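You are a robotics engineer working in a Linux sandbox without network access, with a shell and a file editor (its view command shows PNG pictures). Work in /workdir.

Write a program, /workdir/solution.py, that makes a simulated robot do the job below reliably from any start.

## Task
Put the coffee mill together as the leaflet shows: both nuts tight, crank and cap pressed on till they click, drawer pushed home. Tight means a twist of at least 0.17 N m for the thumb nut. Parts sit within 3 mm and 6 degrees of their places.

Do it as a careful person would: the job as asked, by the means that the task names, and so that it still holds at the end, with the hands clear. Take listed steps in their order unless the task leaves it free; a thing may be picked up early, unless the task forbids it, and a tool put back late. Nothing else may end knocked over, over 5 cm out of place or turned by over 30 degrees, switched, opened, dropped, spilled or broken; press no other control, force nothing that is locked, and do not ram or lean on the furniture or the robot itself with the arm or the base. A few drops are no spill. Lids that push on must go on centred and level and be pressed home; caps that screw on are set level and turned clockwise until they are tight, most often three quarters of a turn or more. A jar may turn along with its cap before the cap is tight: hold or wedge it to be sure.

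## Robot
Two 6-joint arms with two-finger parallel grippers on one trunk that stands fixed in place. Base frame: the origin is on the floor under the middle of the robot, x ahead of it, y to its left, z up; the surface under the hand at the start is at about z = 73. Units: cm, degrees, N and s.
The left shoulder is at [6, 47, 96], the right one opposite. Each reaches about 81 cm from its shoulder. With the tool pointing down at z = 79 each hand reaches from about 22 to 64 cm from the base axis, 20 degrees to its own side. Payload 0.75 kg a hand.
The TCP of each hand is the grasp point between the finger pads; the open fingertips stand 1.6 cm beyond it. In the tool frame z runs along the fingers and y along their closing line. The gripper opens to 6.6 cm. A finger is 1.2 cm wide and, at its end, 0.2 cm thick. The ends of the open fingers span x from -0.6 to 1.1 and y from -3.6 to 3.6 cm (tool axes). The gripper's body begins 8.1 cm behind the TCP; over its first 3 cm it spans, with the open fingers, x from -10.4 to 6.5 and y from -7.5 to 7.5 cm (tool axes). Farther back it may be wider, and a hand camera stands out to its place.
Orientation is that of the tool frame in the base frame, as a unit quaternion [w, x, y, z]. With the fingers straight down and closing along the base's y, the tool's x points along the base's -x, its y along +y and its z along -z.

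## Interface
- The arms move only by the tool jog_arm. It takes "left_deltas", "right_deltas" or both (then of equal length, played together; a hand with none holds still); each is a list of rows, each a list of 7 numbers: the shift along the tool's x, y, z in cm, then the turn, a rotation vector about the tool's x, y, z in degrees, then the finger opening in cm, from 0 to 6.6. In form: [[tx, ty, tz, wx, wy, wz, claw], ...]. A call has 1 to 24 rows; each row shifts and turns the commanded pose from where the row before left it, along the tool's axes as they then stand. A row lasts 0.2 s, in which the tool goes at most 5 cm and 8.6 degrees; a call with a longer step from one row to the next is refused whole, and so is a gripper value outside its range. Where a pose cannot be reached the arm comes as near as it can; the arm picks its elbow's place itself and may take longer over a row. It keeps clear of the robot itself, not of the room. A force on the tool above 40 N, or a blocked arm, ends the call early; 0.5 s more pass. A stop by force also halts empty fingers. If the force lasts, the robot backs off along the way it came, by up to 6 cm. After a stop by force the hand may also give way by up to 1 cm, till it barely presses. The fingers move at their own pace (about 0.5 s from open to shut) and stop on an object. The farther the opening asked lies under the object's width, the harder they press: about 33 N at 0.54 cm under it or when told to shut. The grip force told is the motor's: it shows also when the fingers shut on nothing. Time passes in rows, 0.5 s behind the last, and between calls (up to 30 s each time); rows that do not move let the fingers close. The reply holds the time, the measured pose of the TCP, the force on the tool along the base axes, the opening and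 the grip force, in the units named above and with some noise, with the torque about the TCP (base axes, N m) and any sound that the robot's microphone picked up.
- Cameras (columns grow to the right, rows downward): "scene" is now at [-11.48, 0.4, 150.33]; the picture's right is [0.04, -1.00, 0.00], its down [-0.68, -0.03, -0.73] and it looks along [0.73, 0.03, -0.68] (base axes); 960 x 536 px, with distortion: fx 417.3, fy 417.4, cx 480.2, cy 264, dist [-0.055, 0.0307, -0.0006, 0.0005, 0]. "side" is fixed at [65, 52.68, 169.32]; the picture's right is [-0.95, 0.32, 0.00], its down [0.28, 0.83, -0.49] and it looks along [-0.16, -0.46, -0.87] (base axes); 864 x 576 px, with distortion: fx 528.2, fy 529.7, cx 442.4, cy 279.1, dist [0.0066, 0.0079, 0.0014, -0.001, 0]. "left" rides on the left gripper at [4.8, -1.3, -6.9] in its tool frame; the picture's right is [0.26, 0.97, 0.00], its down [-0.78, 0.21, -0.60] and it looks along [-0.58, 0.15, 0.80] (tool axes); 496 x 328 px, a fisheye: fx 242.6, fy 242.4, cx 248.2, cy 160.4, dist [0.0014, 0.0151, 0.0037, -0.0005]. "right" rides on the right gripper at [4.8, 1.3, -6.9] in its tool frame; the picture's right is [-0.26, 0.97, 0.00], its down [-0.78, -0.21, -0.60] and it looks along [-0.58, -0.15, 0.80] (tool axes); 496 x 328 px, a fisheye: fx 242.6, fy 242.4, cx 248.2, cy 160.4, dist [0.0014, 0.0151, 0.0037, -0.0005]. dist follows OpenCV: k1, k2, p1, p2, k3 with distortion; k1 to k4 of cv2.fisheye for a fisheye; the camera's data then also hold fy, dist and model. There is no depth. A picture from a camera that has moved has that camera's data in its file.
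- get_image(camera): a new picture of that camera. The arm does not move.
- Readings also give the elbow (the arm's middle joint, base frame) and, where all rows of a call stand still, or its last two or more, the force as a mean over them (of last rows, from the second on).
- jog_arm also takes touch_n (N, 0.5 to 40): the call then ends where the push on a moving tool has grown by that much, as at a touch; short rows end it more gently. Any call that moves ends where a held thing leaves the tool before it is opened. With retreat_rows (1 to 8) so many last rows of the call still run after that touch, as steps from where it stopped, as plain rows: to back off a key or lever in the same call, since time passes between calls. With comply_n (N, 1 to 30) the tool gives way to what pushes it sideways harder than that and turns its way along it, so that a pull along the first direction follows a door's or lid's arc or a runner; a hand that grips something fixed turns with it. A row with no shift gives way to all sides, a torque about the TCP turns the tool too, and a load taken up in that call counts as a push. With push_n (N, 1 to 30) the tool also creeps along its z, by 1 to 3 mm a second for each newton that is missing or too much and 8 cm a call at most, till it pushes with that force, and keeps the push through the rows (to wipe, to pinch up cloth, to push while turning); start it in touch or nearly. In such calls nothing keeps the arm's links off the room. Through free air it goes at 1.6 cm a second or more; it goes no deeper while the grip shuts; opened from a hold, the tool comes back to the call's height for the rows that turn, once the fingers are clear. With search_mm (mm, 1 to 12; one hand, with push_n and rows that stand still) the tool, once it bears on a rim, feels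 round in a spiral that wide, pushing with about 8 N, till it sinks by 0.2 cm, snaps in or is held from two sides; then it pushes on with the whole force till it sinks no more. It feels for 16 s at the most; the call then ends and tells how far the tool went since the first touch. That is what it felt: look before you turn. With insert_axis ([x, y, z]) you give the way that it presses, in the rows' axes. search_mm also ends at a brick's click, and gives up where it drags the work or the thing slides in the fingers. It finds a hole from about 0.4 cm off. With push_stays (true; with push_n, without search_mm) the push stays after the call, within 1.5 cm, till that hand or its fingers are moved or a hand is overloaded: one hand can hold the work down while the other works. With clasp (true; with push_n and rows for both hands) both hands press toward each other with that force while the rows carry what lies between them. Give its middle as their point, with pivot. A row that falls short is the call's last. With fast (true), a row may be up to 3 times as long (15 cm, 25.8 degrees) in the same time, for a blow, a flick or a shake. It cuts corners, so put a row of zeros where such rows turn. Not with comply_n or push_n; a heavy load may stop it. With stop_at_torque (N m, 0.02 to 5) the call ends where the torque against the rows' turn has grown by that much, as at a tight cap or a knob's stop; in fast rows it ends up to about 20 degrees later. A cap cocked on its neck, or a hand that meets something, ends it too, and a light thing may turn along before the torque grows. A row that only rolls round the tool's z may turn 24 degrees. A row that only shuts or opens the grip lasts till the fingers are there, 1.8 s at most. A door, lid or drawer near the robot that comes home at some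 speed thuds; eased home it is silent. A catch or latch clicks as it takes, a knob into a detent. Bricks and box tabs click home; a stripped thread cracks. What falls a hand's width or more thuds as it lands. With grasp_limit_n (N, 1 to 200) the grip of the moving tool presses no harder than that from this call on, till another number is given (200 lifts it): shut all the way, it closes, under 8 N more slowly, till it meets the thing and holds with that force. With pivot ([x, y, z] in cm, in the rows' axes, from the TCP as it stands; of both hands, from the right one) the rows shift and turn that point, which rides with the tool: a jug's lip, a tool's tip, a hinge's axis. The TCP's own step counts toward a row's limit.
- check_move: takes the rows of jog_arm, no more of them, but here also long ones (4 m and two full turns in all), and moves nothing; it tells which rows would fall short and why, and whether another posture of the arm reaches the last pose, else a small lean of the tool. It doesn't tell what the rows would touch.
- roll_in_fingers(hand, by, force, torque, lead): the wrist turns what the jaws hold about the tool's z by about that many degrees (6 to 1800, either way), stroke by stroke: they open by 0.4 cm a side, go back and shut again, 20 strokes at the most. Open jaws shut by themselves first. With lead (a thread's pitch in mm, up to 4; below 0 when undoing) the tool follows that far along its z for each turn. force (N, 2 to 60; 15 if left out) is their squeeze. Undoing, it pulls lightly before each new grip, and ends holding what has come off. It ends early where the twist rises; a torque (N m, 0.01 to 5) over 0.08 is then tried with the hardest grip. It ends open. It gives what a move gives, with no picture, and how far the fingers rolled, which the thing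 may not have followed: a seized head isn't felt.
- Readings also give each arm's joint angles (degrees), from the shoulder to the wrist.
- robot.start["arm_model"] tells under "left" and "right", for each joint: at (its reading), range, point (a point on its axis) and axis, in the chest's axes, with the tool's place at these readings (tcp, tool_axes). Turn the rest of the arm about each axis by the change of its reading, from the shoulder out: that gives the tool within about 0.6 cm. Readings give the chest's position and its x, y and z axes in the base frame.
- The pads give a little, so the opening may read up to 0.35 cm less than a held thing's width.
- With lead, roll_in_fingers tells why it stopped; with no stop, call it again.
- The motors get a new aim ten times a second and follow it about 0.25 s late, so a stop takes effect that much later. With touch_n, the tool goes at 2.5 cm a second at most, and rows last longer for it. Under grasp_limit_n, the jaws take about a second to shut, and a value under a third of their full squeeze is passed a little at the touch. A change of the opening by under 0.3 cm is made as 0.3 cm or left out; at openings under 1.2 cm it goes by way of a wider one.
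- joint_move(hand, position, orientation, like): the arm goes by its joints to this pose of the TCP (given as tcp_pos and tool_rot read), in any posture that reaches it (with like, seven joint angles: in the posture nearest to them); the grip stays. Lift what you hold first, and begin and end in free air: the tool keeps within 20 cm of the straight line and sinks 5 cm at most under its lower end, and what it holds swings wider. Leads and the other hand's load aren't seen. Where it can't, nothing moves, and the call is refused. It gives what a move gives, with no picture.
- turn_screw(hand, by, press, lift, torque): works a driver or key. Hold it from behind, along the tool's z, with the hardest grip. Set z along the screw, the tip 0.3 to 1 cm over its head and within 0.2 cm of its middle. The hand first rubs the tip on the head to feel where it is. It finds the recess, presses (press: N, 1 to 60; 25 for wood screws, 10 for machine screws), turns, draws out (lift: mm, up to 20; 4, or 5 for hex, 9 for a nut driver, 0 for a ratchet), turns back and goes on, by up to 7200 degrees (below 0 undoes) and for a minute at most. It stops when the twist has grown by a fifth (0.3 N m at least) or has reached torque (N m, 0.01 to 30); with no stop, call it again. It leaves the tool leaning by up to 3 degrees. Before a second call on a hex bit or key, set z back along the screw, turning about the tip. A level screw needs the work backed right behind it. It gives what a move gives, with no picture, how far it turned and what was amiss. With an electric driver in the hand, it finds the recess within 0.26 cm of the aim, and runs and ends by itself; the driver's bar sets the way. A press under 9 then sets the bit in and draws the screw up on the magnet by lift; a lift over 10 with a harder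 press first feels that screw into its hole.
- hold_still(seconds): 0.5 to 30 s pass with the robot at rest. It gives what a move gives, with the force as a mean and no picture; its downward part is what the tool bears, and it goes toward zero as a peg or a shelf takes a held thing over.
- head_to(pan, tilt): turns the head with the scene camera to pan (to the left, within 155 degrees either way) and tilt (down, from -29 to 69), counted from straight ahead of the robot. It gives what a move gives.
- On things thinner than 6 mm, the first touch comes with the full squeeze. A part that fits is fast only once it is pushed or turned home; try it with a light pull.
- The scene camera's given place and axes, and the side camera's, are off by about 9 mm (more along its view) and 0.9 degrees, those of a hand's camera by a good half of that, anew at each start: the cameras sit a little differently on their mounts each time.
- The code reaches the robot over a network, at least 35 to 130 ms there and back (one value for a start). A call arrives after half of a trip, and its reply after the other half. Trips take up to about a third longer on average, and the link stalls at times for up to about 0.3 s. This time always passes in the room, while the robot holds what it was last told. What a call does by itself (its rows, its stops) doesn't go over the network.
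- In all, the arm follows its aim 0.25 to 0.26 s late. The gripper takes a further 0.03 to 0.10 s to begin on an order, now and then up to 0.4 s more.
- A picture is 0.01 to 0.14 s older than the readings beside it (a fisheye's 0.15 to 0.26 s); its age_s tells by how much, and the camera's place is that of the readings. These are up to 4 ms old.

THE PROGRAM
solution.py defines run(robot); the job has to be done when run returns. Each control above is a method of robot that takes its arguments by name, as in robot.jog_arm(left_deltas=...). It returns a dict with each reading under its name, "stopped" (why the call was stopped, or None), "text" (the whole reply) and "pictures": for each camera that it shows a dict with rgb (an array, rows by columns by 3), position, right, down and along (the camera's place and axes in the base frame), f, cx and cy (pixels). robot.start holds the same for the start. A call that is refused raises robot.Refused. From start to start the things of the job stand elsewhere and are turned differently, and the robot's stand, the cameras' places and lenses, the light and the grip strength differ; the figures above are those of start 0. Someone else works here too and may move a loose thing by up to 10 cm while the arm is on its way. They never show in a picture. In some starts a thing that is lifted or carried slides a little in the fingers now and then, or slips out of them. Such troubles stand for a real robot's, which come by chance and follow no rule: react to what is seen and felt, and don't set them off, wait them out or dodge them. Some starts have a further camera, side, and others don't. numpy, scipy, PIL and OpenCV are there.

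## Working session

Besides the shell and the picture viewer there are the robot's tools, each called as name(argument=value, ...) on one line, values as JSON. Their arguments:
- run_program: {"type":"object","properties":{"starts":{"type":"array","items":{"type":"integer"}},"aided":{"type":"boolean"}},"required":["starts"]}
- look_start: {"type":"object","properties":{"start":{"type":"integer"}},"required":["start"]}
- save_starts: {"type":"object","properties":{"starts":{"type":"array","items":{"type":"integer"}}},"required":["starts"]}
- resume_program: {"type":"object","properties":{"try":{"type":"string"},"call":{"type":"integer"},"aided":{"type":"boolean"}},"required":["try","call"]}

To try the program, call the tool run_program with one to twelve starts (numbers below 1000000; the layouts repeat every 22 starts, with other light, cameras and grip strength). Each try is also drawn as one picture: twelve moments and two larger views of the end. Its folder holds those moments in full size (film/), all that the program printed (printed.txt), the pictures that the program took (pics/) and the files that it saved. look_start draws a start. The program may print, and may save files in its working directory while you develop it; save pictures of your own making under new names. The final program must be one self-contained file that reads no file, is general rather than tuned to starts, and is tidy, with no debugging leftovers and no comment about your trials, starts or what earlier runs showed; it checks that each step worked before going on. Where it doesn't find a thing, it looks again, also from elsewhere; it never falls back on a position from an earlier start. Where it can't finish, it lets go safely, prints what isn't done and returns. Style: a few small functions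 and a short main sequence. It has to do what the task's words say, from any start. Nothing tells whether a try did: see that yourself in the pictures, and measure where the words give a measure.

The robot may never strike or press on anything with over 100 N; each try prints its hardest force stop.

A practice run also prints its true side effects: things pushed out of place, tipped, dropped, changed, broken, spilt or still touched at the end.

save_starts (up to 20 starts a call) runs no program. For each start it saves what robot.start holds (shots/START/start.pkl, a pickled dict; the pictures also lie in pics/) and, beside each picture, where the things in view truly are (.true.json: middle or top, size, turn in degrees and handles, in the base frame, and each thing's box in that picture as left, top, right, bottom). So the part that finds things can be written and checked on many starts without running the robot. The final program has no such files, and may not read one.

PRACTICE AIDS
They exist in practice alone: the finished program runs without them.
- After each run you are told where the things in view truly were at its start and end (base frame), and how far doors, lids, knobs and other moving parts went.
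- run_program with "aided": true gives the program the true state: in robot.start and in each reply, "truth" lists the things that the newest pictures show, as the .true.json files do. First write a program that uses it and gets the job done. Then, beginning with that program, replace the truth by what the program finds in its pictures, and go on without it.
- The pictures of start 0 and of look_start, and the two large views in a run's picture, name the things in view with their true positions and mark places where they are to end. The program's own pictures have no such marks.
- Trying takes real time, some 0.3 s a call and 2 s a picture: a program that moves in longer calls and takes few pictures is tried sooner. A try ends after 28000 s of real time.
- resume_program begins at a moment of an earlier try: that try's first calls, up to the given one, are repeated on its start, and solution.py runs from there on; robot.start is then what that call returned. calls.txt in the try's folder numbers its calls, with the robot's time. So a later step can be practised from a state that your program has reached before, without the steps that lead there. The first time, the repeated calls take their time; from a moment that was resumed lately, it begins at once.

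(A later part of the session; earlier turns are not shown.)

```bash
cd /workdir && cat src/e_plan.py src/f_calib.py
```

```text
# ---------------------------------------------------------------- the bench: what stands where, and how to get round it

ROOM = Shape(block("", (-30, 19.5), (-62, 62), (0, 84)),          # the robot's own stand
             block("", (0, 120), (-90, -60), (0, 200)),           # the wall on the right
             block("", (56, 120), (-90, 90), (124, 200)))         # the cupboard overhead
SURROUNDS = Shape(block("table", (-60, 60), (-90, 90), (-20, TABLE)),  # in the board's frame: the table and the leaflet
                  Hull("", [(x, y, z) for y in (-8, 52) for x, z in ((14, TABLE), (24, 26), (40, 26), (40, TABLE))]))
CLUTTER = Shape(block("", (-24, 18), (-48, 48), (TABLE, 11)))     # there too: the space in which things may lie unseen
GRADE = np.r_[np.clip(0.15 + 0.1 * (FINGERTIP - BALLS[:, 2]), 0, 1.3), [1.5] * 5]    # room wanted round each ball
LIFTS = np.outer([0, 1.2, 4], Z)


class Part(Body):
    """A part of the mill, with its `goal` in the box's frame; once it is built in, it has a `seat` and rides on the box."""

    def __init__(self, kind, pose, goal=None):
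        super().__init__(kind.shape, pose)
        self.kind, self.goal, self.seat, self.views, self.tried = kind, goal, None, [], []

    def centre(self):
        return carry(self.world(), self.shape.middle)


def distances(points, bodies, limit=7.0):
    """How far each point is from the nearest body, up to limit."""
    flat = points.reshape(-1, 3)
    found = np.full(len(flat), limit)
    for body in bodies:
        for solid in body.shape.solids:
            T = body.world() @ solid.at
            corners = carry(T, solid.corners)
            low, high = corners.min(0) - limit, corners.max(0) + limit
            near = np.flatnonzero((flat[:, 1] > low[1]) & (flat[:, 1] < high[1]) & (flat[:, 2] < high[2]))
            near = near[(flat[near, 0] > low[0]) & (flat[near, 0] < high[0])]
            if len(near):
                found[near] = np.minimum(found[near], solid.distance(carry(inv(T), flat[near])))
    return found.reshape(points.shape[:-1])


class Bench:
    def __init__(self, robot):
        self.robot, self.random = robot, np.random.default_rng(0)
        self.parts = [Part(kind, np.eye(4), kind.seats[i]) for kind, i in STEPS]
        self.arms = [Arm(robot, side) for side in ("left", "right")]
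        self.board = Body(BOARD, shift([55, 0, 74.5]))
        self.mill, self.head = Body(BOX, np.eye(4), parent=self.board), None
        self.furniture = [Body(ROOM, np.eye(4)), Body(SURROUNDS, np.eye(4), parent=self.board)]
        self.unseen = Body(CLUTTER, np.eye(4), parent=self.board)

    def other(self, arm):
        return self.arms[1 - self.arms.index(arm)]

    def things(self, but=None):
        return [self.mill, self.board] + [part for part in self.parts if part is not but]

    def seated(self):
        return [part for part in self.parts if part.seat is not None]

    def loose(self):
        return [part for part in self.parts if part.seat is None]

    @contextlib.contextmanager
    def keeping_off(self, *bodies):
        """Keeps the hands off these bodies too, for the time being."""
        usual, self.furniture = self.furniture, self.furniture + list(bodies)
        try:
            yield
        finally:
            self.furniture = usual

    def snap(self, arm):
        """A view from the arm's camera."""
        picture = self.robot.get_image(camera=arm.side)["pictures"][arm.side]
        arm.note(camera_pose(picture) @ inv(arm.given_mount))
        other = self.other(arm)
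        screens = self.things() + arm.fingers + other.fingers + [Body(PALM, other.hand.pose)]
        return View(picture, Body(None, arm.mount, parent=arm.hand), screens)

    def apart(self, arm, points):
        """How far points are from the other arm, where it is and where it is about to go."""
        other = self.other(arm)
        balls = [other.balls(q, other.gap + 1) for q in (other.q, *other.claim)]
        return np.min([(cdist(points.reshape(-1, 3), centres) - radii).min(1) for centres, radii in balls], 0).reshape(points.shape[:-1])

    def room(self, arm, q):
        """The least free room round the arm and its load at each of these joints."""
        centres, radii = arm.balls(q, arm.gap)
        if arm.load:
            skin = carry(arm.load.pose, arm.load.shape.edges(99 * Z + X, 2.0)[0])
            centres, radii = np.concatenate([centres, carry(arm.pose_at(q), skin)], -2), np.r_[radii, np.zeros(len(skin))]
        free = np.minimum(distances(centres, self.things(but=arm.load) + self.furniture), self.apart(arm, centres) - 1.5)
        return (free - radii).min(-1)

    def travel(self, arm, goal):
        """Takes the arm to these joints by the safest of several ways: straight, over the top, or first aside."""
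        def raised(q, height):
            lifts = q + np.outer(np.arange(40), [0, -1.5, 0.6, 0, 0, 0])
            return lifts[np.argmax(place(arm.pose_at(lifts))[:, 2] > height)]

        def risk(path):
            legs = [(a, b, np.abs(b - a) @ [1, 1, 1, 0.3, 0.3, 0.2]) for a, b in zip([arm.q] + path, path)]
            q = np.concatenate([np.linspace(a, b, int(length / 2.5) + 2)[1:] for a, b, length in legs])
            room = self.room(arm, q)
            return np.exp(-room / 0.6).sum() + 0.003 * len(q), room.min()

        least = min(0, self.room(arm, arm.q[None])[0] - 0.1)
        direct = [[goal]] + [[raised(arm.q, height), raised(goal, height), goal] for height in range(84, 113, 7)]
        asides = arm.joints_for(shift(self.random.normal(0, 6, (40, 3))) @ arm.hand.anchor)
        detours = ([q, raised(q, 98), raised(goal, 98), goal] for q in asides if strain(q) < np.inf)
        for paths in (direct, detours):
            (_, room), path = min(((risk(path), path) for path in paths), key=lambda option: option[0], default=((0, -9), []))
            if room >= least:
                break
        else:
            raise Trouble(f"no free way for the {arm.side} arm")
        for q in path:
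            if np.abs(q - arm.q).max() > 0.5 and not (q is not goal and np.array_equal(q, goal)):
                arm.follow([q], 3.0 if arm.load else 4.0)

    def park(self, arm):
        q = arm.joints_for(shift([33, 0.85 * arm.shoulder[1], 104]) @ aim(0, 0))
        if np.abs(q - arm.q).max() > 3:
            self.travel(arm, q)

    def viewpoint(self, arm, target, azimuth, elevation, distance):
        """Joints from which the arm's camera sees target from about that direction and distance, or None."""
        count, draw = 5000, self.random.uniform
        turns = aim(bearing(target - arm.shoulder) + draw(-90, 90, count), draw(0, 65, count), draw(-170, 170, count))
        rays = turns[:, :3, :3] @ arm.mount[:3, :3] @ unit(np.array([0, -0.17, 1]))
        spans = distance + self.random.exponential(3, count)
        eyes = target - spans[:, None] * rays
        q = arm.joints_for(shift(eyes) @ turns @ shift(-place(arm.mount)))
        cost = angle_between(rays, axis_z(aim(azimuth, 90 - elevation))) + 2.5 * spans + 10 * strain(q) + 0.02 * np.abs(q - arm.q).sum(1)
        best = [i for i in np.argsort(cost)[:1500] if cost[i] < np.inf]
        screens = [b for b in self.things() if b.shape.distance(carry(inv(b.world()), target[None]))[0] > 0.6]
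        for first in range(0, len(best), 25):
            some = best[first:first + 25]
            sight = distances(np.linspace(eyes[some], target, 24)[:-2], screens).min(0)
            free = np.flatnonzero((self.room(arm, q[some]) > 1.8) & (sight > 0.2))
            if len(free):
                return q[some[free[0]]]
        return None

    def look(self, arm, target, azimuth, elevation, distance):
        """A list with the view of target from about there, or with none where the arm cannot get there."""
        q = self.viewpoint(arm, target, azimuth, elevation, distance)
        if q is None:
            return []
        self.travel(arm, q)
        return [self.snap(arm)]

    def look_from_side(self, arm, point, azimuth, elevation, distance):
        """Like look, with a point of the board's frame and an azimuth that are mirrored for the right arm."""
        side = np.sign(arm.shoulder[1])
        return self.look(arm, carry(self.board.pose, np.multiply(point, [1, side, 1])), -side * azimuth, elevation, distance)

    def hand_costs(self, arm, hands, gaps, shifts, bodies, least=0.0):
        """What it costs to bring the hand, open by gaps, to each of these poses from each of the shifts away."""
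        tilt = angle_between(axis_z(hands), -Z)
        cost = np.where(tilt < 82, 0.15 * np.maximum(tilt - 62, 0), np.inf)
        gaps, tight = np.broadcast_to(gaps, cost.shape), np.full(len(cost), np.inf)
        for away in shifts:
            live = np.flatnonzero(cost < np.inf)
            q = arm.joints_for(shift(away) @ hands[live]) if len(live) else np.zeros((0, 6))
            cost[live] += strain(q) / len(shifts)
            live, q = live[cost[live] < np.inf], q[cost[live] < np.inf]
            if not len(live):
                break
            centres, radii = arm.balls(q, gaps[live])
            tight[live] = np.minimum(tight[live], ((distances(centres, bodies, 5.5) - radii) / GRADE).min(1))
            cost[tight < least] = np.inf
        return cost + 3 * np.exp(-1.5 * np.maximum(tight, -1)) + 15 * np.maximum(0.3 - tight, 0)

    def grasp_costs(self, arm, part, pose, shifts, allowed=True, shunned=()):
        """For each grasp of the part at pose: its lowest cost over the part's turns, and that hand pose.

        A grasp costs more if it is like a shunned one.
        """
        kind = part.kind
        hands, allowed = pose @ kind.turns[:, None] @ kind.grasps, np.broadcast_to(allowed, len(kind.grasps))
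        cost = np.full(hands.shape[:2], np.inf)
        cost[:, allowed] = self.hand_costs(
            arm, hands[:, allowed].reshape(-1, 4, 4), np.tile(opening(kind.widths[allowed]), len(hands)), shifts,
            self.things(but=part) + self.furniture + [Body(kind.shape, pose)]).reshape(len(hands), -1)
        for hand in shunned:
            cost += 1.5 * (norm(difference(hand, hands) * [9, 9, 9, 1, 1, 1], axis=-1) < 30)
        return cost.min(0) + 0.15 / kind.depths, hands[cost.argmin(0), np.arange(len(kind.grasps))]

    def seating_costs(self, arm, part, seat):
        """What each grasp costs at the seat; more if it would not do with the part tipped a little in the fingers."""
        kind = part.kind
        cost = self.grasp_costs(arm, part, seat, seating_shifts(kind), kind.seating)[0].reshape(-1, len(LEANS))
        tipped = [np.clip(np.maximum(np.roll(cost, n, 1), np.roll(cost, -n, 1)), cost, cost + 5) for n in (1, 2)]
        return (0.4 * cost + 0.35 * tipped[0] + 0.25 * tipped[1]).ravel()

    def free_spot(self, part):
        """The roomiest place on the table that both hands reach."""
        spots = np.array([(x, y, place(self.board.pose)[2] + TABLE) for x in (30, 31.5, 33) for y in np.arange(-14, 15, 2)])
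        room = distances(spots + 2 * Z, [p for p in self.parts if p is not part], 13.0)
        return spots[np.argmax(room - 0.12 * np.abs(spots[:, 1]) - 0.2 * np.abs(spots[:, 0] - 31))]

    def stopovers(self, part, rests):
        """Poses in which the part, lying in one of these ways, may be set down to be taken anew."""
        kind, spot = part.kind, self.free_spot(part)
        return [resting(kind, spin(Z, yaw) @ rest, spot) for rest in rests
                for yaw in range(0, 1 if len(kind.turns) > 2 and abs(rest[2, 2]) > 0.9 else 360, 30)]

    def plan(self, part, seat, toll):
        """The first move (arm, grasp, hand pose, next pose) of the best chain to the part's seat, with a toll on each move."""
        kind, taken = part.kind, [self.grasp_costs(arm, part, part.world(), LIFTS, shunned=part.tried) for arm in self.arms]
        nodes = [np.array([cost for cost, _ in taken]), np.array([self.seating_costs(arm, part, seat) for arm in self.arms])]
        poses = [part.world(), seat]
        if (nodes[0] + nodes[1]).min() > toll + 1.5:
            poses += self.stopovers(part, [rest for rest in kind.rests if rest[2, 2] > max(-0.5, axis_z(part.world())[2] - 0.6)])
            nodes += [np.array([self.grasp_costs(arm, part, pose, LIFTS[::2])[0] for arm in self.arms]) for pose in poses[2:]]
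        moves = np.array([[(a + b).min() + toll for b in nodes] for a in nodes])
        total = moves[0] + shortest_path(moves, directed=False, indices=1)
        step = 1 + np.argmin(total[1:])
        if total[step] == np.inf:
            raise Trouble(f"no way to take the {kind.name}")
        side, grasp = np.unravel_index(np.argmin(nodes[0] + nodes[step]), nodes[0].shape)
        return self.arms[side], grasp, taken[side][1][grasp], poses[step]


def opening(width):
    return np.minimum(width + 1.4, WIDE_OPEN)


def seating_shifts(kind):
    top = kind.gates[0] + 2
    return np.outer(np.linspace(kind.proud, top, int(top / 2.5) + 2), kind.way)


def resting(kind, turned, spot):
    """The pose of a part that is turned so and lies with its middle over spot."""
    corners = carry(turned, kind.shape.corners)
    return shift(spot - np.r_[carry(turned, kind.shape.middle)[:2], corners[:, 2].min()]) @ turned


# ---------------------------------------------------------------- finding the mill and calibrating against it


def best_fit(sightings, body, poses, reaches):
    """Fits from each of these poses of body and keeps the best; returns its support."""
    free, results = loose_bodies(sightings), []
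    start = [node.pose for node in free]
    for pose in poses:
        set_poses([*free, body], [*start, pose])
        results.append((fit(sightings, reaches), [node.pose for node in free]))
    set_poses(free, max(results, key=lambda result: result[0])[1])
    return fit(sightings, (3, 2, 2))


def register(view, mover, bodies, reach):
    """Corrects mover, which is or carries the view's camera, so that the bodies fit the picture."""
    start, eye, guesses = mover.pose, inv(mover.world()) @ view.camera.world(), []
    for x, y, roll in itertools.product((-1, 0, 1), (-1, 0, 1), np.linspace(-1, 1, 5) * reach / 7):
        mover.pose = shift(mover.slack[:3] * [x, y, 0]) @ start @ eye @ spin(Z, roll) @ inv(eye)
        (right, down), score = slide(view, bodies, reach)
        guesses.append((score, mover.pose @ eye @ turn(np.degrees([down, -right, 0]) / view.f) @ inv(eye)))
    guesses.sort(key=lambda guess: -guess[0])
    return best_fit([(view, body) for body in bodies], mover, [pose for _, pose in guesses[:5]], (10, 8, 6, 6, 4, 4))


def recentre(view, body, reach):
    """Shifts a body across the line of sight to where the picture shows it, at most `reach` pixels away."""
    pixels, _ = slide(view, [body], reach)
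    middle = carry(body.world(), body.shape.middle)
    slope = (view.project(middle + 0.1 * np.eye(3)) - view.project(middle)).T / 0.1
    return shift(np.linalg.pinv(slope) @ pixels) @ body.pose


def scene_view(bench, pan=0, tilt=48):
    bench.robot.head_to(pan=pan, tilt=tilt)
    picture = bench.robot.get_image(camera="scene")["pictures"]["scene"]
    return View(picture, Body(None, camera_pose(picture), (0.9, 0.9)), [bench.mill, bench.board])


def find_board(bench):
    """Finds the board, with the box on it, in the head camera's picture."""
    for pan, tilt in ((0, 48), (12, 40), (-12, 55)):
        view, board, guesses = scene_view(bench, pan, tilt), bench.board, []
        height = place(board.pose)[2]
        for x, y in itertools.product((48, 56, 64), range(-24, 25, 8)):
            board.pose = shift([x, y, height])
            pixels, score = slide(view, [bench.mill, board], 22)
            guesses.append((score, shift(view.point_at(view.project(place(board.pose)) + pixels, height))))
        guesses.sort(key=lambda guess: -guess[0])
        view.camera.loosen(None)
        board.loosen((30, 30, 1, 0.5, 0.5, 4))
        support = best_fit([(view, bench.mill), (view, board)], board, [pose for _, pose in guesses[:4]], (8, 6, 4, 3))
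        board.pose = shift([*view.point_at(view.project(place(board.pose)), height)]) @ spin(Z, bearing(board.pose[:, 0]))
        board.loosen(None)
        if support > 0.35:
            return
    raise Trouble("the mill's box was not found")


def calibrate_camera(bench, arm):
    """Finds where the hand's camera sits from how it sees the fingers."""
    camera, sightings = Body(None, arm.mount, (0.7, 0.4)), []
    for claw in (2.0, 5.5):
        arm.grip(claw)
        picture = bench.snap(arm).picture
        fingers = [Body(finger.shape, finger.pose) for finger in arm.fingers]
        view = View(picture, camera, fingers)
        sightings += [(view, finger) for finger in fingers[:2]]
    starts = shift(list(itertools.product((-0.7, 0, 0.7), repeat=3))) @ arm.mount
    best_fit(sightings, camera, starts, (18, 14, 10, 6, 4, 3))
    arm.mount = camera.pose


def adjust_arms(bench, sights, board):
    """Finds the joint offsets, tool offsets and place of the board that explain the sights best."""
    spreads = np.r_[([1.5] * 6 + [0.3] * 3 + [1.2] * 3) * 2, 2.5, 2.5, 0.4, 0.05, 0.05, 1.5]

    def residuals(x):
        step = x * spreads
        for arm, own in zip(bench.arms, step[:24].reshape(2, 12)):
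            arm.bias, arm.tool = own[:6], nudge(TOOL, own[6:])
        bench.board.pose = nudge(board, step[24:])
        misses = [weight @ difference(bench.board.pose @ seen, arm.pose_at(q)) for arm, q, seen, weight in sights]
        return np.concatenate([x] + [miss / (1 + miss @ miss / 12) ** 0.25 for miss in misses])

    residuals(least_squares(residuals, np.zeros(len(spreads)), ftol=1e-3).x)
    for arm in bench.arms:
        arm.note(arm.told)


def calibrate_arms(bench):
    """Each hand looks at the mill from several sides; the joints' readings are then corrected to agree with that."""
    board, sights = bench.board.pose, []
    for arm in bench.arms:
        known = set()
        for viewpoint in 2 * CALIBRATION_VIEWS:
            views = [] if viewpoint in known else bench.look_from_side(arm, *viewpoint)
            hand = arm.hand if sights else arm.hand.loosen((3.2, 3.2, 1.2, 3, 3, 3))    # the head may have misjudged the board
            if views and register(views[0], hand, [bench.mill, bench.board], 42 if len(known) < 2 else 20) > 0.4:
                weight = np.linalg.cholesky(inv(arm.hand.spread + np.diag(np.repeat([0.05, 0.15], 3) ** 2))).T
                sights.append((arm, arm.q, inv(bench.board.pose) @ arm.hand.pose, weight))
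                adjust_arms(bench, sights, board)
                known.add(viewpoint)
        if len(known) < 4:
            raise Trouble(f"the {arm.side} camera did not make out the mill")
        arm.doubt = (0.12, 0.3)
        bench.park(arm)


def get_ready(bench):
    """Finds the mill and calibrates both cameras and both arms."""
    for arm in bench.arms:
        bench.park(arm)
    find_board(bench)
    for arm in bench.arms:
        calibrate_camera(bench, arm)
    with bench.keeping_off(bench.unseen):
        calibrate_arms(bench)


CALIBRATION_VIEWS = [((-2, 0, 5), 30, 45, 28), ((-6, 0, 3), 0, 55, 26), ((0, 14, 2), 60, 55, 30), ((-3, 22, 0), 20, 60, 32),
                     ((-3, 0, 7), 45, 65, 18), ((-3, 0, 7), 10, 35, 20), ((0, 0, 7), 75, 40, 18), ((-3, 0, 7), 45, 25, 18)]
```

```bash
cd /workdir && cat src/f_find.py; cat src/z_debug.py; cat mk.sh
```

```text
# ---------------------------------------------------------------- finding the parts

PAINTS = {"": ((-0.3, 0, 0), (0.6, 0.25, 0.25)),                # mean and spread of the tones, against the board's
          "board": ((-0.03, 0, 0), (0.17, 0.04, 0.047)), "table": ((-0.06, -0.24, -0.29), (0.22, 0.06, 0.05)),
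          "brass": ((-0.41, 0.1, 0.55), (0.3, 0.1, 0.2)), "iron": ((-0.8, -0.07, -0.22), (0.3, 0.08, 0.12)),
          "red": ((-0.86, 0.55, 0.2), (0.36, 0.2, 0.11)), "walnut": ((-0.73, 0.1, 0.04), (0.3, 0.08, 0.1)),
          "wood": ((-0.28, 0.04, 0.03), (0.28, 0.06, 0.08)), "steel": ((-0.23, -0.05, -0.15), (0.33, 0.1, 0.14))}
MEANS, SPREADS = np.float32(list(PAINTS.values())).transpose(1, 0, 2)
WORST = np.float32([-0.15 if paint in ("wood", "steel") else -1 for paint in PAINTS])    # these two may look like the ground
SLANTS = np.radians(np.arange(0, 180, 22.5, dtype=np.float32))
DIRECTIONS = unit(np.array([v for v in itertools.product(range(-2, 3), repeat=3) if max(np.abs(v)) == 2]))
EDGE_POINTS, FACE_POINTS = 36, 24
SURVEY_VIEWS = [((-12, 32, 0), 40, 70, 34), ((6, 34, 0), 10, 65, 34), ((8, 10, 0), 70, 65, 32), ((-14, 8, 0), 50, 70, 34)]


def paints_of(*bodies):
    return np.array([list(PAINTS).index(solid.paint) for body in bodies for solid in body.shape.solids])


def evenly(mask, count):
    found = np.flatnonzero(mask)
    return found[((np.arange(count) + 0.5) * len(found) / count).astype(int)]


@functools.cache
def templates(kind):
    """The part as seen from each of DIRECTIONS: points on its edges, next to those and on its faces; paints; length; area."""
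    rows, shape, step = [], kind.shape, kind.shape.radius / 14
    grid = np.mgrid[-14:15, -14:15].reshape(2, -1).T * step
    for direction in DIRECTIONS:
        eye = shape.middle + 25 * direction + 0.01
        points, tangents, shown = shape.edges(eye, step)
        shown[shown] = shape.hits(eye, points[shown] - eye).min(0) > 0.995
        rays = shape.middle - eye + grid @ np.linalg.svd(direction[None])[2][1:]
        hits = shape.hits(eye, rays)
        met = hits.min(0) < np.inf
        edge, face = evenly(shown, EDGE_POINTS), evenly(met, FACE_POINTS)
        rows.append((np.r_[points[edge], points[edge] + 0.1 * tangents[edge], eye + rays[face] * hits.min(0)[face, None]],
                     paints_of(kind)[hits.argmin(0)[face]], shown.sum() * step, met.sum() * step ** 2))
    return [np.array(column) for column in zip(*rows)]


def paint_odds(colour, expected):
    """For each pixel and paint, from -1 to 1: whether that paint explains the pixel better than the expected one."""
    ground = np.isin(expected, (1, 2))
    colour = colour - (np.median((colour - MEANS[expected])[ground], 0) if ground.any() else 0)
    odds = -3 * np.log1p((((colour[:, :, None] - MEANS) / SPREADS) ** 2).sum(-1) / 3) - np.log(SPREADS).sum(1)
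    rival = np.maximum(np.take_along_axis(odds, expected[..., None], 2), odds.max(2, keepdims=True) - 3)
    return np.maximum(np.tanh((odds - rival) / 2), WORST)


def edge_odds(colour):
    """For each pixel and slant, from 0 to 1: how clearly an edge runs there."""
    across, down = [cv2.Sobel(colour, -1, *order, scale=0.125) for order in ((1, 0), (0, 1))]
    a, b, c = (across ** 2).sum(-1), (across * down).sum(-1), (down ** 2).sum(-1)
    clarity = (a + c) / (0.5 * (a + c + cv2.dilate(a + c, np.ones((3, 3)))) + 0.035 ** 2)
    return clarity[..., None] * (0.5 + 0.5 * np.cos(2 * SLANTS - np.arctan2(-2 * b, c - a)[..., None])) ** 5


class Clues:
    """The edges and paints in a view that the known bodies do not explain."""

    def __init__(self, view, known):
        grid, colour = np.stack(np.meshgrid(*[np.arange(0.5, n, 2) for n in view.size]), -1), tones(view.rgb)
        self.view, self.rays, self.depth = view, view.rays(grid), 999.0 * view.covers(grid)
        expected = np.zeros(self.depth.shape, int)
        for body in known:
            for paint, depth in zip(paints_of(body), self.depths(body)):
                self.depth, expected = np.minimum(depth, self.depth), np.where(depth < self.depth, paint, expected)
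        fresh = np.float32(expected > 0)
        for body in [body for body in known if body.shape is not SURROUNDS and paints_of(body).any()]:
            column, row = ((view.project(carry(body.world(), view.outline(body, 2)[0])) + 0.5) // 2).astype(int).T
            fresh[row, column] = 0
        fresh = cv2.erode(fresh, np.ones((3, 3)))[..., None]
        paints = paint_odds(cv2.resize(colour, grid.shape[1::-1], interpolation=cv2.INTER_AREA), expected)
        self.paints = np.float16(paints * (0.3 + 0.7 * fresh))
        fresh = cv2.resize(fresh, colour.shape[1::-1])[..., None]
        edges = edge_odds(colour) * fresh
        self.edges = {blur: np.float16(cv2.dilate(edges, np.ones((blur, blur))) - 0.3 * fresh) for blur in (3, 5)}

    def depths(self, body):
        T = body.world()
        return body.shape.hits(carry(inv(T), self.view.eye()), self.rays @ T[:3, :3]).reshape(-1, *self.depth.shape)

    def explain(self, body):
        """Takes what shows this body out of account."""
        covered = np.uint8(self.depths(body).min(0) < self.depth + 1)
        self.depth[cv2.dilate(covered, np.ones((3, 3))) > 0] = 0

    def cells(self, points):
        """The pixels of points, their rows and columns, and whether they show."""
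        pixels = self.view.project(points)
        column, row = np.moveaxis(np.clip(pixels + 0.5, 0, self.view.size - 1).astype(int), -1, 0)
        return pixels, row, column, norm(points - self.view.eye(), axis=-1) < self.depth[row // 2, column // 2] + 0.7

    def weigh(self, kind, poses, blur=3):
        """For each pose of a part: how much speaks for it here, and how much could."""
        middles, found = carry(poses, kind.shape.middle[None])[:, 0], np.zeros((2, len(poses)))
        live = self.view.covers(self.view.project(middles), -10)
        poses, rays = poses[live], self.view.eye() - middles[live]
        which = ((rays[:, None] @ poses[:, :3, :3])[:, 0] @ DIRECTIONS.T).argmax(1)
        points, paints, length, area = [column[which] for column in templates(kind)]
        pixels, row, column, shown = self.cells(carry(poses, points))
        edge, ahead, face = slice(EDGE_POINTS), slice(EDGE_POINTS, 2 * EDGE_POINTS), slice(2 * EDGE_POINTS, None)
        slant = np.rint(bearing(pixels[:, ahead] - pixels[:, edge]) / 22.5).astype(int) % 8
        edges = self.edges[blur][row[:, edge], column[:, edge], slant] * shown[:, edge]
        faces = self.paints[row[:, face] // 2, column[:, face] // 2, paints] * shown[:, face]
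        found[:, live] = (length * edges.mean(1) + area * faces.mean(1),
                          0.7 * length * shown[:, edge].mean(1) + area * shown[:, face].mean(1))
        return found


def merit(clues, kind, poses, blur=3):
    batches = np.array_split(poses, len(poses) // 1000 + 1)
    score, most = np.hstack([sum(clue.weigh(kind, batch, blur) for clue in clues) for batch in batches])
    return score / (most + 1) ** 0.5


def likeness(clues, part):
    """The share of the possible evidence that the clues give for the part; below 0 where they speak against it."""
    score, most = sum(clue.weigh(part.kind, part.world()[None])[:, 0] for clue in clues)
    return score / (most + 5)


def ground(bench, points):
    """The height of the table, the board or the box under points of the board's frame."""
    x, y, (box_x, box_y, _) = points[..., 0], points[..., 1], np.float32(place(bench.mill.pose))
    on_board = (x > BOARD_X[0]) & (x < BOARD_X[1]) & (y > BOARD_Y[0]) & (y < BOARD_Y[1])
    return np.where(np.maximum(np.abs(x - box_x), np.abs(y - box_y)) < 5.5, BOX_TOP, np.where(on_board, BOARD_TOP, TABLE))


def settle(bench, kind, guesses):
    """Poses for rows of x, y, yaw, rest and two leans: the part lies on what is under it, or leans on the board's rim."""
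    x, y, yaw, rest, lean, heel = guesses.T
    beyond = np.array([x - BOARD_X[1], y - BOARD_Y[1], BOARD_X[0] - x, BOARD_Y[0] - y])
    rim = np.array([Y, -X, -Y, X])[beyond.argmax(0)]
    leaning = (lean > 0) & (beyond.max(0) > -2) & (beyond.max(0) < kind.shape.radius)
    poses = turn(leaning[:, None] * (lean[:, None] * rim + heel[:, None] * np.cross(Z, rim)))
    poses = shift(np.c_[x, y, 0 * x]) @ poses @ spin(Z, yaw) @ np.array(kind.rests)[rest.astype(int)] @ shift(-kind.shape.middle)
    skin = carry(np.float32(poses), np.float32(kind.skin))
    return bench.board.pose @ shift(np.outer((ground(bench, skin) - skin[..., 2]).max(1), Z)) @ poses


def suspects(bench, kind, clues):
    """Places in the board's frame, drawn by how much the views show there that may be a part of this kind."""
    spots = np.mgrid[-30:20:0.6, -50:50:0.6, 0.7:1].reshape(3, -1).T
    spots[:, 2] += ground(bench, spots)
    votes, count = 0, 0.5
    for clue in clues:
        _, row, column, shown = clue.cells(carry(bench.board.pose, spots))
        votes += shown * (clue.edges[5][row, column].max(1) + 0.5 * clue.paints[row // 2, column // 2][:, paints_of(kind)].max(1))
        count += shown
    weights = np.maximum(votes / count - 0.15, 1e-4)
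    return bench.random.choice(spots[:, :2], int(1500 * kind.shape.radius), p=weights / weights.sum())


def recognise(bench, kind, clues, spots):
    """The likeliest poses of a part of this kind with its middle near one of the spots, the best first."""
    draw, count = bench.random, len(spots)
    guesses = np.c_[spots, draw.uniform(0, 360, count), draw.integers(len(kind.rests), size=count),
                    draw.uniform(-45, 45, count) / max(1, kind.shape.radius / 3), draw.normal(0, 5, count)]
    guesses = guesses[np.argsort(-merit(clues, kind, settle(bench, kind, guesses), 5))]
    guesses = guesses[np.sort(np.unique(guesses[:, :4] // [3, 3, 60, 1], axis=0, return_index=True)[1])]
    for blur, keep, step in ((5, 60, 0.5), (5, 36, 0.35), (5, 24, 0.3), (3, 18, 0.2), (3, 14, 0.15), (3, 12, 0.1)):
        changes = draw.normal(0, step, (30, 6)) * [1, 1, 50 / kind.shape.radius, 0, 20, 20] * np.sign(np.arange(30))[:, None]
        trials = guesses[:keep, None] + changes
        merits = merit(clues, kind, settle(bench, kind, trials.reshape(-1, 6)), blur).reshape(len(trials), -1)
        guesses = trials[np.arange(len(trials)), merits.argmax(1)][np.argsort(-merits.max(1))]
    return settle(bench, kind, guesses)


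def gather(bench, views, unknown):
    """The clues in these views, in which the unknown parts hide nothing."""
    for view in views:
        view.screens = [body for body in view.screens if body not in unknown]
    return [Clues(view, view.screens + bench.furniture) for view in views]


def on_the_mill(bench, part):
    """Poses of a part that has got to its seat, or nearly; none unless it is its turn."""
    poses = bench.mill.world() @ shift(np.outer(part.kind.proud + np.array([0, 0.5, 1]), part.kind.way)) @ part.goal
    return poses if part is bench.loose()[0] else poses[:0]


def place_parts(bench, clues, parts):
    """Gives each part the pose that the clues speak for most; the surest part first takes its clues from the others."""
    def search(part):
        poses = np.r_[recognise(bench, part.kind, clues, suspects(bench, part.kind, clues))[:1], part.pose[None], on_the_mill(bench, part)]
        merits = merit(clues, part.kind, poses)
        part.pose = poses[merits.argmax()]
        return merits.max()

    offers = {part: search(part) for part in parts}
    while offers:
        part = max(offers, key=offers.get)
        if merit(clues, part.kind, part.pose[None])[0] < offers[part] - 0.3:
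            offers[part] = search(part)
            continue
        del offers[part]
        for clue in clues:
            clue.explain(part)


def survey(bench):
    """Looks the whole bench over, with the head and with both hands, and finds all loose parts."""
    views = []
    with bench.keeping_off(bench.unseen):
        for arm in bench.arms:
            bench.park(bench.other(arm))
            arm.grip(WIDE_OPEN)
            for point, azimuth, elevation, distance in SURVEY_VIEWS:
                views += bench.look_from_side(arm, point, azimuth + bench.random.uniform(-15, 15), elevation, distance)
        views.append(overview(bench))
    for view in views[:-1]:
        fit([(view, bench.mill), (view, bench.board)], (4, 3, 2))
    place_parts(bench, gather(bench, views, bench.loose()), bench.loose())


def follow_mill(bench, view):
    """Sees in the head's view where the board and the box have slid to."""
    board, mill, box = bench.board, bench.mill, bench.mill.world()
    fit([(view, board.loosen((1, 1, 0.01, 0.01, 0.01, 1)))], (6, 4, 3, 2))
    board.loosen(None)
    mill.pose = start = inv(board.pose) @ box
    middle, guesses = carry(box, 5 * Z), []
    for yaw in range(-24, 25, 6):
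        mill.pose = start @ spin(Z, yaw)
        pixels, score = slide(view, [mill], 45)
        guesses.append((score, inv(board.pose) @ shift(view.point_at(view.project(middle) + pixels, middle[2]) - middle) @ mill.world()))
    guesses.sort(key=lambda guess: -guess[0])
    mill.pose = start
    best_fit([(view, mill.loosen((9, 9, 0.01, 0.01, 0.01, 20)))], mill, [start] + [pose for _, pose in guesses[:3]], (6, 4, 3, 2))
    mill.loosen(None)


def overview(bench):
    """The head's view of the bench, with both hands out of the way. The first one corrects the head's camera."""
    for arm in bench.arms:
        bench.park(arm)
    view = scene_view(bench)
    if bench.head is None:
        register(view, view.camera, [bench.mill, bench.board], 30)
        bench.head = view.camera.loosen(None)
    view.camera, view.screens = bench.head, view.screens + bench.seated()
    follow_mill(bench, view)
    return view


def look_closely(bench, part):
    """Views of the part from two sides."""
    arm = min(bench.arms, key=lambda arm: norm(arm.shoulder - part.centre()))
    arm.grip(WIDE_OPEN)
    toward, views = bearing(part.centre() - arm.shoulder) + bench.random.uniform(-10, 10), []
    for aside, elevation in ((-40, 55), (40, 50)):
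        views += bench.look(arm, part.centre(), toward + aside, elevation, 11 + part.shape.radius)
    if not views:
        raise Trouble(f"no camera can get near the {part.kind.name}")
    return views


def identify(bench, part, views):
    """Fits the part's likeliest poses near its last one to the views. If the best is good, keeps it and says so."""
    clues, kind, poses = gather(bench, views, [part]), part.kind, []
    spots = carry(inv(bench.board.pose), part.centre())[:2] + bench.random.normal(0, 0.6, (int(600 * kind.shape.radius), 2))
    for pose in recognise(bench, kind, clues, spots):
        if all(norm(turn_of(pose @ kind.turns @ inv(other)), axis=1).min() > 12 for other in poses):
            poses.append(pose)
    poses += [part.pose] + [pose for pose in on_the_mill(bench, part) if norm(place(pose) - place(part.pose)) < 3]
    best = max([Part(kind, pose).loosen((0.5, 8)) for pose in poses],
               key=lambda trial: fit([(view, trial) for view in views], (7, 5, 4, 3, 2, 2)) + likeness(clues, trial))
    fair = 0.38 if WORST[paints_of(kind)].max() > -1 else 0.5
    if fit([(view, best.loosen((0.3, 4))) for view in views], (3, 2, 2)) < fair or likeness(clues, best) < fair - 0.23:
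        return False
    skin = carry(inv(bench.board.pose) @ best.pose, kind.skin)
    afloat = (skin[:, 2] - ground(bench, skin)).min()
    part.pose, part.views = shift(-afloat * Z * (abs(afloat) < 0.6)) @ best.pose, views
    return True


def lookalikes(bench, part):
    """The loose parts of other kinds that may be taken for this one from afar."""
    return [other for other in bench.loose() if other.kind is not part.kind
            and paints_of(other)[0] == paints_of(part)[0] and abs(other.shape.radius - part.shape.radius) < 1]


def locate(bench, part):
    """Finds out just how the part lies; looks the bench over anew where anything is not where it was."""
    for attempt in range(4):
        clues = gather(bench, [overview(bench)], bench.loose())
        if attempt or any(likeness(clues, other) < -0.1 for other in bench.loose()):
            survey(bench)
        for other in [part] + lookalikes(bench, part):
            part.pose, other.pose = other.pose, part.pose
            with contextlib.suppress(Trouble):
                if identify(bench, part, look_closely(bench, part)):
                    return
            part.pose, other.pose = other.pose, part.pose
    raise Trouble(f"the {part.kind.name} was not found")


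import os, pickle, time, traceback
from PIL import Image
np.set_printoptions(precision=2, suppress=True, linewidth=200)
LOGF = open('log.txt', 'w')
T0 = time.time()
def log(*a):
    print('%4d %4.0f %4.0f' % (Spy.count, time.time() - T0, time.process_time()), *a, file=LOGF, flush=True)
class Spy:
    count = 0; truth = {}; pic = 0; rows = []; F = None
    def __init__(s, robot):
        s.robot, s.start, s.Refused = robot, robot.start, robot.Refused
        s.see(robot.start)
    def see(s, d):
        if d.get('truth'):
            Spy.last = d['truth']
            for name in {t['name'] for t in d['truth']}:
                ts = [t for t in d['truth'] if t['name'] == name]
                if name == 'thumb nut' and len(ts) == 1 and len(Spy.truth.get(name, [])) == 2: ts.append(max(Spy.truth[name], key=lambda t: norm(np.subtract(t['centre'], ts[0]['centre']))))
                Spy.truth[name] = ts
            if Spy.F is None and 'mill box' in Spy.truth: Spy.F = true_mill(Spy.truth['mill box'])
    def __getattr__(s, name):
        f = getattr(s.robot, name)
        def call(**k):
            if time.time() - T0 > 4500: raise SystemError('out of time')
            d = f(**k); Spy.count += 1; s.see(d)
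            if name == 'jog_arm':
                side = 'left' if 'left_deltas' in k else 'right'; rows = k[side + '_deltas']
                Spy.rows.append((side, rows, {a: b for a, b in k.items() if 'deltas' not in a}, {a: b for a, b in d.items() if a.startswith(side) or a in ('stopped', 'time_s')}))
                odd = [l for l in d['text'].split('\n') if l and not l.startswith(('left', 'right', 'chest', 'head', 'time_s', 'stops so far'))]
                opts = {a: b for a, b in k.items() if 'deltas' not in a}
                log('   jog', side[0], len(rows), 'claw', round(rows[-1][6], 2), opts or '', 'pos', d[side + '_tcp_pos'], 'F', d[side + '_ft_force'], 'M', d[side + '_torque'], 'gap', d[side + '_finger_gap'], d[side + '_finger_force'], '!!' + str(odd) if odd else '')
            elif name == 'get_image': Spy.pic += 1
            return d
        return call
def traced(f, show=lambda *a, **k: ''):
    def g(*a, **k):
        log('>', f.__name__, show(*a, **k))
        try: return f(*a, **k)
        except Trouble as e: log('TROUBLE in', f.__name__, e); raise
    g.__name__ = f.__name__
    return g
def shot(tag, views, bodies, at, half=90):
    ims = [overlay(v, bodies, S=3, at=at, half=half) for v in views]
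    if ims: Image.fromarray(np.concatenate(ims, 1)).save('o_%04d_%s.jpg' % (Spy.count, tag), quality=85)
def pose_text(T): return '%s tilt %.1f@%.0f yaw %.1f' % (place(T), angle_between(axis_z(T), Z), bearing(axis_z(T)), bearing(T[:, 0]))
def true_near(bench, part):
    if Spy.F is None: return ''
    M = true_mill(Spy.truth['mill box']); est = carry(inv(bench.mill.world()), part.centre())
    t = min(Spy.truth.get(part.kind.name, [dict(centre=[0, 0, 0], tilt=0, yaw=0)]), key=lambda t: norm(carry(inv(M), np.array(t['centre'])) - est)); c = carry(inv(M), np.array(t['centre']))
    return 'true %s tilt %s yaw %s err %s' % (c.round(1), t['tilt'], t['yaw'], est - c)
_track = track
def track(bench, views, *bodies):
    t = time.process_time(); was = bench.mill.pose; bench.views = views
    _track(bench, views, *bodies)
    if time.process_time() - t > 1.2: log('  retrack', difference(bench.mill.pose, was)[[0, 1, 5]], '%.1f s' % (time.process_time() - t), 'box %.2f' % bench.mill.support, [(p.kind.name[-6:], p.points, float('%.2f' % p.support)) for p in bench.seated() if p.points > 40])
    if not bodies and bench.seated() and bench.seated()[-1].kind in (CRANK, CAP) and len(views) == 1:
        p = bench.seated()[-1]; log('  top', difference(p.pose, p.goal), 'sup %.2f' % p.support, true_near(bench, p)); shot('top', views, [bench.mill] + bench.seated(), place(p.world()))
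    if not bodies and bench.seated() and bench.seated()[-1].kind is NUT and len(views) == 1:
        nut = bench.seated()[-1]; log('  nut z %.2f sup %.2f' % (nut.pose[2, 3] - nut.goal[2, 3], nut.support), true_near(bench, nut), 'box %.2f' % bench.mill.support, 'mill', difference(bench.mill.pose, np.eye(4))[[0, 1, 5]])
        if Spy.pic % 3 == 0: shot('nut', views, [bench.mill] + bench.seated(), nut.centre())
_measure = measure
def measure(bench, arm, seat, gate=0):
    r = _measure(bench, arm, seat, gate); p = arm.load
    log('  measure', p.kind.name, 'off', difference(arm.hand.anchor @ p.pose, r[0]), 'sup %.2f box %.2f' % (p.support, bench.mill.support), 'lean', *[turn_of(s.pose @ inv(s.seat))[:2] for s in bench.seated()[:1]], 'mill', difference(bench.mill.pose, np.eye(4))[[0, 1, 5]], true_near(bench, p))
    shot('measure', bench.views, [bench.mill, p] + bench.seated(), place(p.world()))
    return r
_sits = sits
def sits(bench, p, views):
    far = norm(to_go(bench, p)) > p.kind.proud + 2; r = _sits(bench, p, views)
    if not far: log('  sits', p.kind.name, r, Spy.fitted, 'sup %.2f' % p.support, p.points, true_near(bench, p)); shot('sits', views, [bench.mill, p], p.centre())
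    return r
_to_go = to_go
def to_go(bench, p):
    r = _to_go(bench, p); Spy.fitted = np.array(r); return r
_register = register
def register(view, mover, bodies, reach):
    was = mover.pose; s = _register(view, mover, bodies, reach); log('  register', reach, 'sup %.2f' % s, difference(mover.pose, was), 'board', place(bodies[1].pose)); return s
_overview = overview
def overview(bench):
    v = _overview(bench); log('  overview mill', difference(bench.mill.pose, np.eye(4))[[0, 1, 5]], 'sup %.2f' % bench.mill.support, 'board', place(bench.board.pose), 'true', '' if Spy.F is None else difference(inv(Spy.F) @ true_mill(Spy.truth['mill box']), np.eye(4))[[0, 1, 5]]); return v
_stroke = stroke
def stroke(arm, hands, claw, force):
    r = _stroke(arm, hands, claw, force); log('  stroke', len(hands) - 1, claw, force[2], r, arm.gap); return r
_study = study_load
def study_load(bench, arm):
    v = _study(bench, arm); p = arm.load
    log('  study', p.kind.name, 'sup %.2f' % p.support, 'moved', difference(p.pose, p.anchor), 'gap', arm.gap)
    if Spy.fresh or norm(difference(p.pose, p.anchor)[:3]) > .3: shot('study', [v], [p], p.centre(), 110)
    Spy.fresh = False; return v
Spy.fresh = True
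_likeness = likeness
def likeness(clues, p):
    Spy.best = p; Spy.like = _likeness(clues, p); return Spy.like
_identify = identify
def identify(bench, p, views):
    r = _identify(bench, p, views); log('  identify', p.kind.name, r, 'sup %.2f like %.2f' % (Spy.best.support, Spy.like), pose_text(p.pose), true_near(bench, p)); shot('locate', views, [p], p.centre(), 70); Spy.fresh = True; return r
_place = place_parts
def place_parts(bench, clues, parts):
    _place(bench, clues, parts)
    for p in parts: log('  found', p.kind.name, carry(inv(bench.board.pose), p.centre()), true_near(bench, p))
_ease = Arm.ease
def ease(self, goal, *a, **k):
    tip = a[0] if a else np.eye(4); c = Spy.count; e = place(goal) - place(self.hand.anchor @ tip); ok = _ease(self, goal, *a, **k); log('  eased', ok, Spy.count - c, e, 'left', difference(goal, self.hand.anchor @ tip)); return ok
Arm.ease = ease
_follow = Arm.follow
def follow(self, path, *a, **k):
    r = _follow(self, path, *a, **k); log('   followed', self.side, 'q', self.q.round(0), 'miss', path[-1] - self.q, place(self.pose_at(path[-1])) - self.position()); return r
Arm.follow = follow
pick = traced(pick, lambda b, arm, part, g, hand: '%s %s tilt %.0f az %.0f %s depth %.2f' % (arm.side, part.kind.name, angle_between(axis_z(hand), -Z), bearing(axis_z(hand)), '^' if hand[2, 0] > 0 else 'v', part.kind.depths[g]))
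_gap = drawer_gap
def drawer_gap(bench, p):
    try: r = _gap(bench, p)
    finally: shot('gap', bench.views, [bench.mill, p], carry(p.world(), np.array([0, -9, 2.])))
    log('  gap %.2f sup %.2f' % (r, p.support), p.points, len(bench.views), true_near(bench, p)); return r
_press = Arm.press
def press(self, *a):
    c = Spy.count; _press(self, *a); log('  pressed', self.clicks, Spy.count - c, self.side, 'tilt %.0f az %.0f' % (angle_between(axis_z(self.hand.anchor), -Z), bearing(axis_z(self.hand.anchor))), Spy.rows[-2][3][self.side + '_ft_force'])
Arm.press = press
set_down, insert, let_go, share_work, survey, recover, fetch, locate, get_ready, assemble, lift = map(traced, (set_down, insert, let_go, share_work, survey, recover, fetch, locate, get_ready, assemble, lift)); shove = traced(shove, lambda b, s: s); FINISH = {k: traced(f) for k, f in FINISH.items()}; pass_gate = traced(pass_gate, lambda b, a, s, g: g)

_look = look_closely
def look_closely(bench, p):
    if p.kind is CRANK and p.seat is not None: log('  crank yaw was %.1f' % turn_of(p.pose @ inv(p.goal))[2])
    return _look(bench, p)
_square = square_crank
def square_crank(bench):
    try: _square(bench)
    finally: p = bench.parts[7]; log('  crank yaw %.1f sup %.2f' % (turn_of(p.pose @ inv(p.goal))[2], p.support), true_near(bench, p), Spy.truth.get('mill box')); shot('square', bench.views, [bench.mill, p], p.centre())
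approach = traced(approach)
def checkpoint(b, step):
    pack = dict(head=b.head and b.head.pose, mill=b.mill.pose, board=b.board.pose, parts=[(p.pose, p.seat) for p in b.parts], random=b.random, arms=[{k: getattr(a, k) for k in ('bias', 'tool', 'doubt', 'claw', 'sent', 'given_mount', 'mount', 'told', 'gap', 'force')} for a in b.arms])
    pickle.dump(dict(bench=pack, step=step, count=Spy.count, F=Spy.F, truth=Spy.truth, key=Spy.key), open('ck_%s.pkl' % step, 'wb'))
    log('CHECKPOINT', step, 'call', Spy.count)
def restore(robot, path):
    D = pickle.load(open(path, 'rb')); s = D['bench']; Spy.count, Spy.F = D['count'], D['F']; Spy.truth = {**D['truth'], **Spy.truth}; Spy.key = D['key']
    robot.start = dict(robot.start, pictures={k: dict(position=np.zeros(3), right=X, down=Y, along=Z) for k in ('left', 'right')})
    if 'left_tcp_pos' not in robot.start: robot.start = dict(robot.hold_still(seconds=0.5), pictures=robot.start['pictures'])
    b = Bench(robot); b.mill.pose = s['mill']; b.board.pose = s['board']; b.random = s['random']; b.head = Body(None, s['head'])
    for a, d in zip(b.arms, s['arms']): a.__dict__.update(d); a.read(robot.start)
    for p, (p.pose, p.seat) in zip(b.parts, s['parts']):
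        if p.seat is not None: p.parent = b.mill
    return b, D['step']

def run(robot):
    robot = Spy(robot); step = -1
    try:
        if RESUME and robot.start.get('time_s', 1) > 0: bench, first = restore(robot, RESUME)
        else:
            bench, first, Spy.key = Bench(robot), 0, 0
            persist(bench, get_ready)
            for arm in bench.arms: log('bias', arm.bias, difference(arm.tool, TOOL))
            persist(bench, survey)
        for step, p in list(enumerate(bench.parts))[first:LAST]:
            checkpoint(bench, step)
            if step not in SKIP: persist(bench, assemble, p)
        checkpoint(bench, LAST); persist(bench, put_back); persist(bench, square_crank); persist(bench, recover); print('done')
    except Exception:
        log(traceback.format_exc()); print('step', step, traceback.format_exc()[-100:])
    pickle.dump((Spy.rows, {k: v for k, v in robot.start.items() if k != 'pictures'}), open('rows.pkl', 'wb'))
#!/bin/bash
# usage: mk.sh LAST SKIP [checkpoint] [extra]
cd /workdir; (echo 'import os; os.environ["OMP_NUM_THREADS"]=os.environ["OPENBLAS_NUM_THREADS"]="1"'; cat src/[a-g]_*.py src/y_tools.py; echo "LAST, SKIP, RESUME = $1, [$2], '$3'"; cat src/z_debug.py; [ -n "$4" ] && cat $4) > solution.py; python3 -m py_compile solution.py && wc -l solution.py
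```

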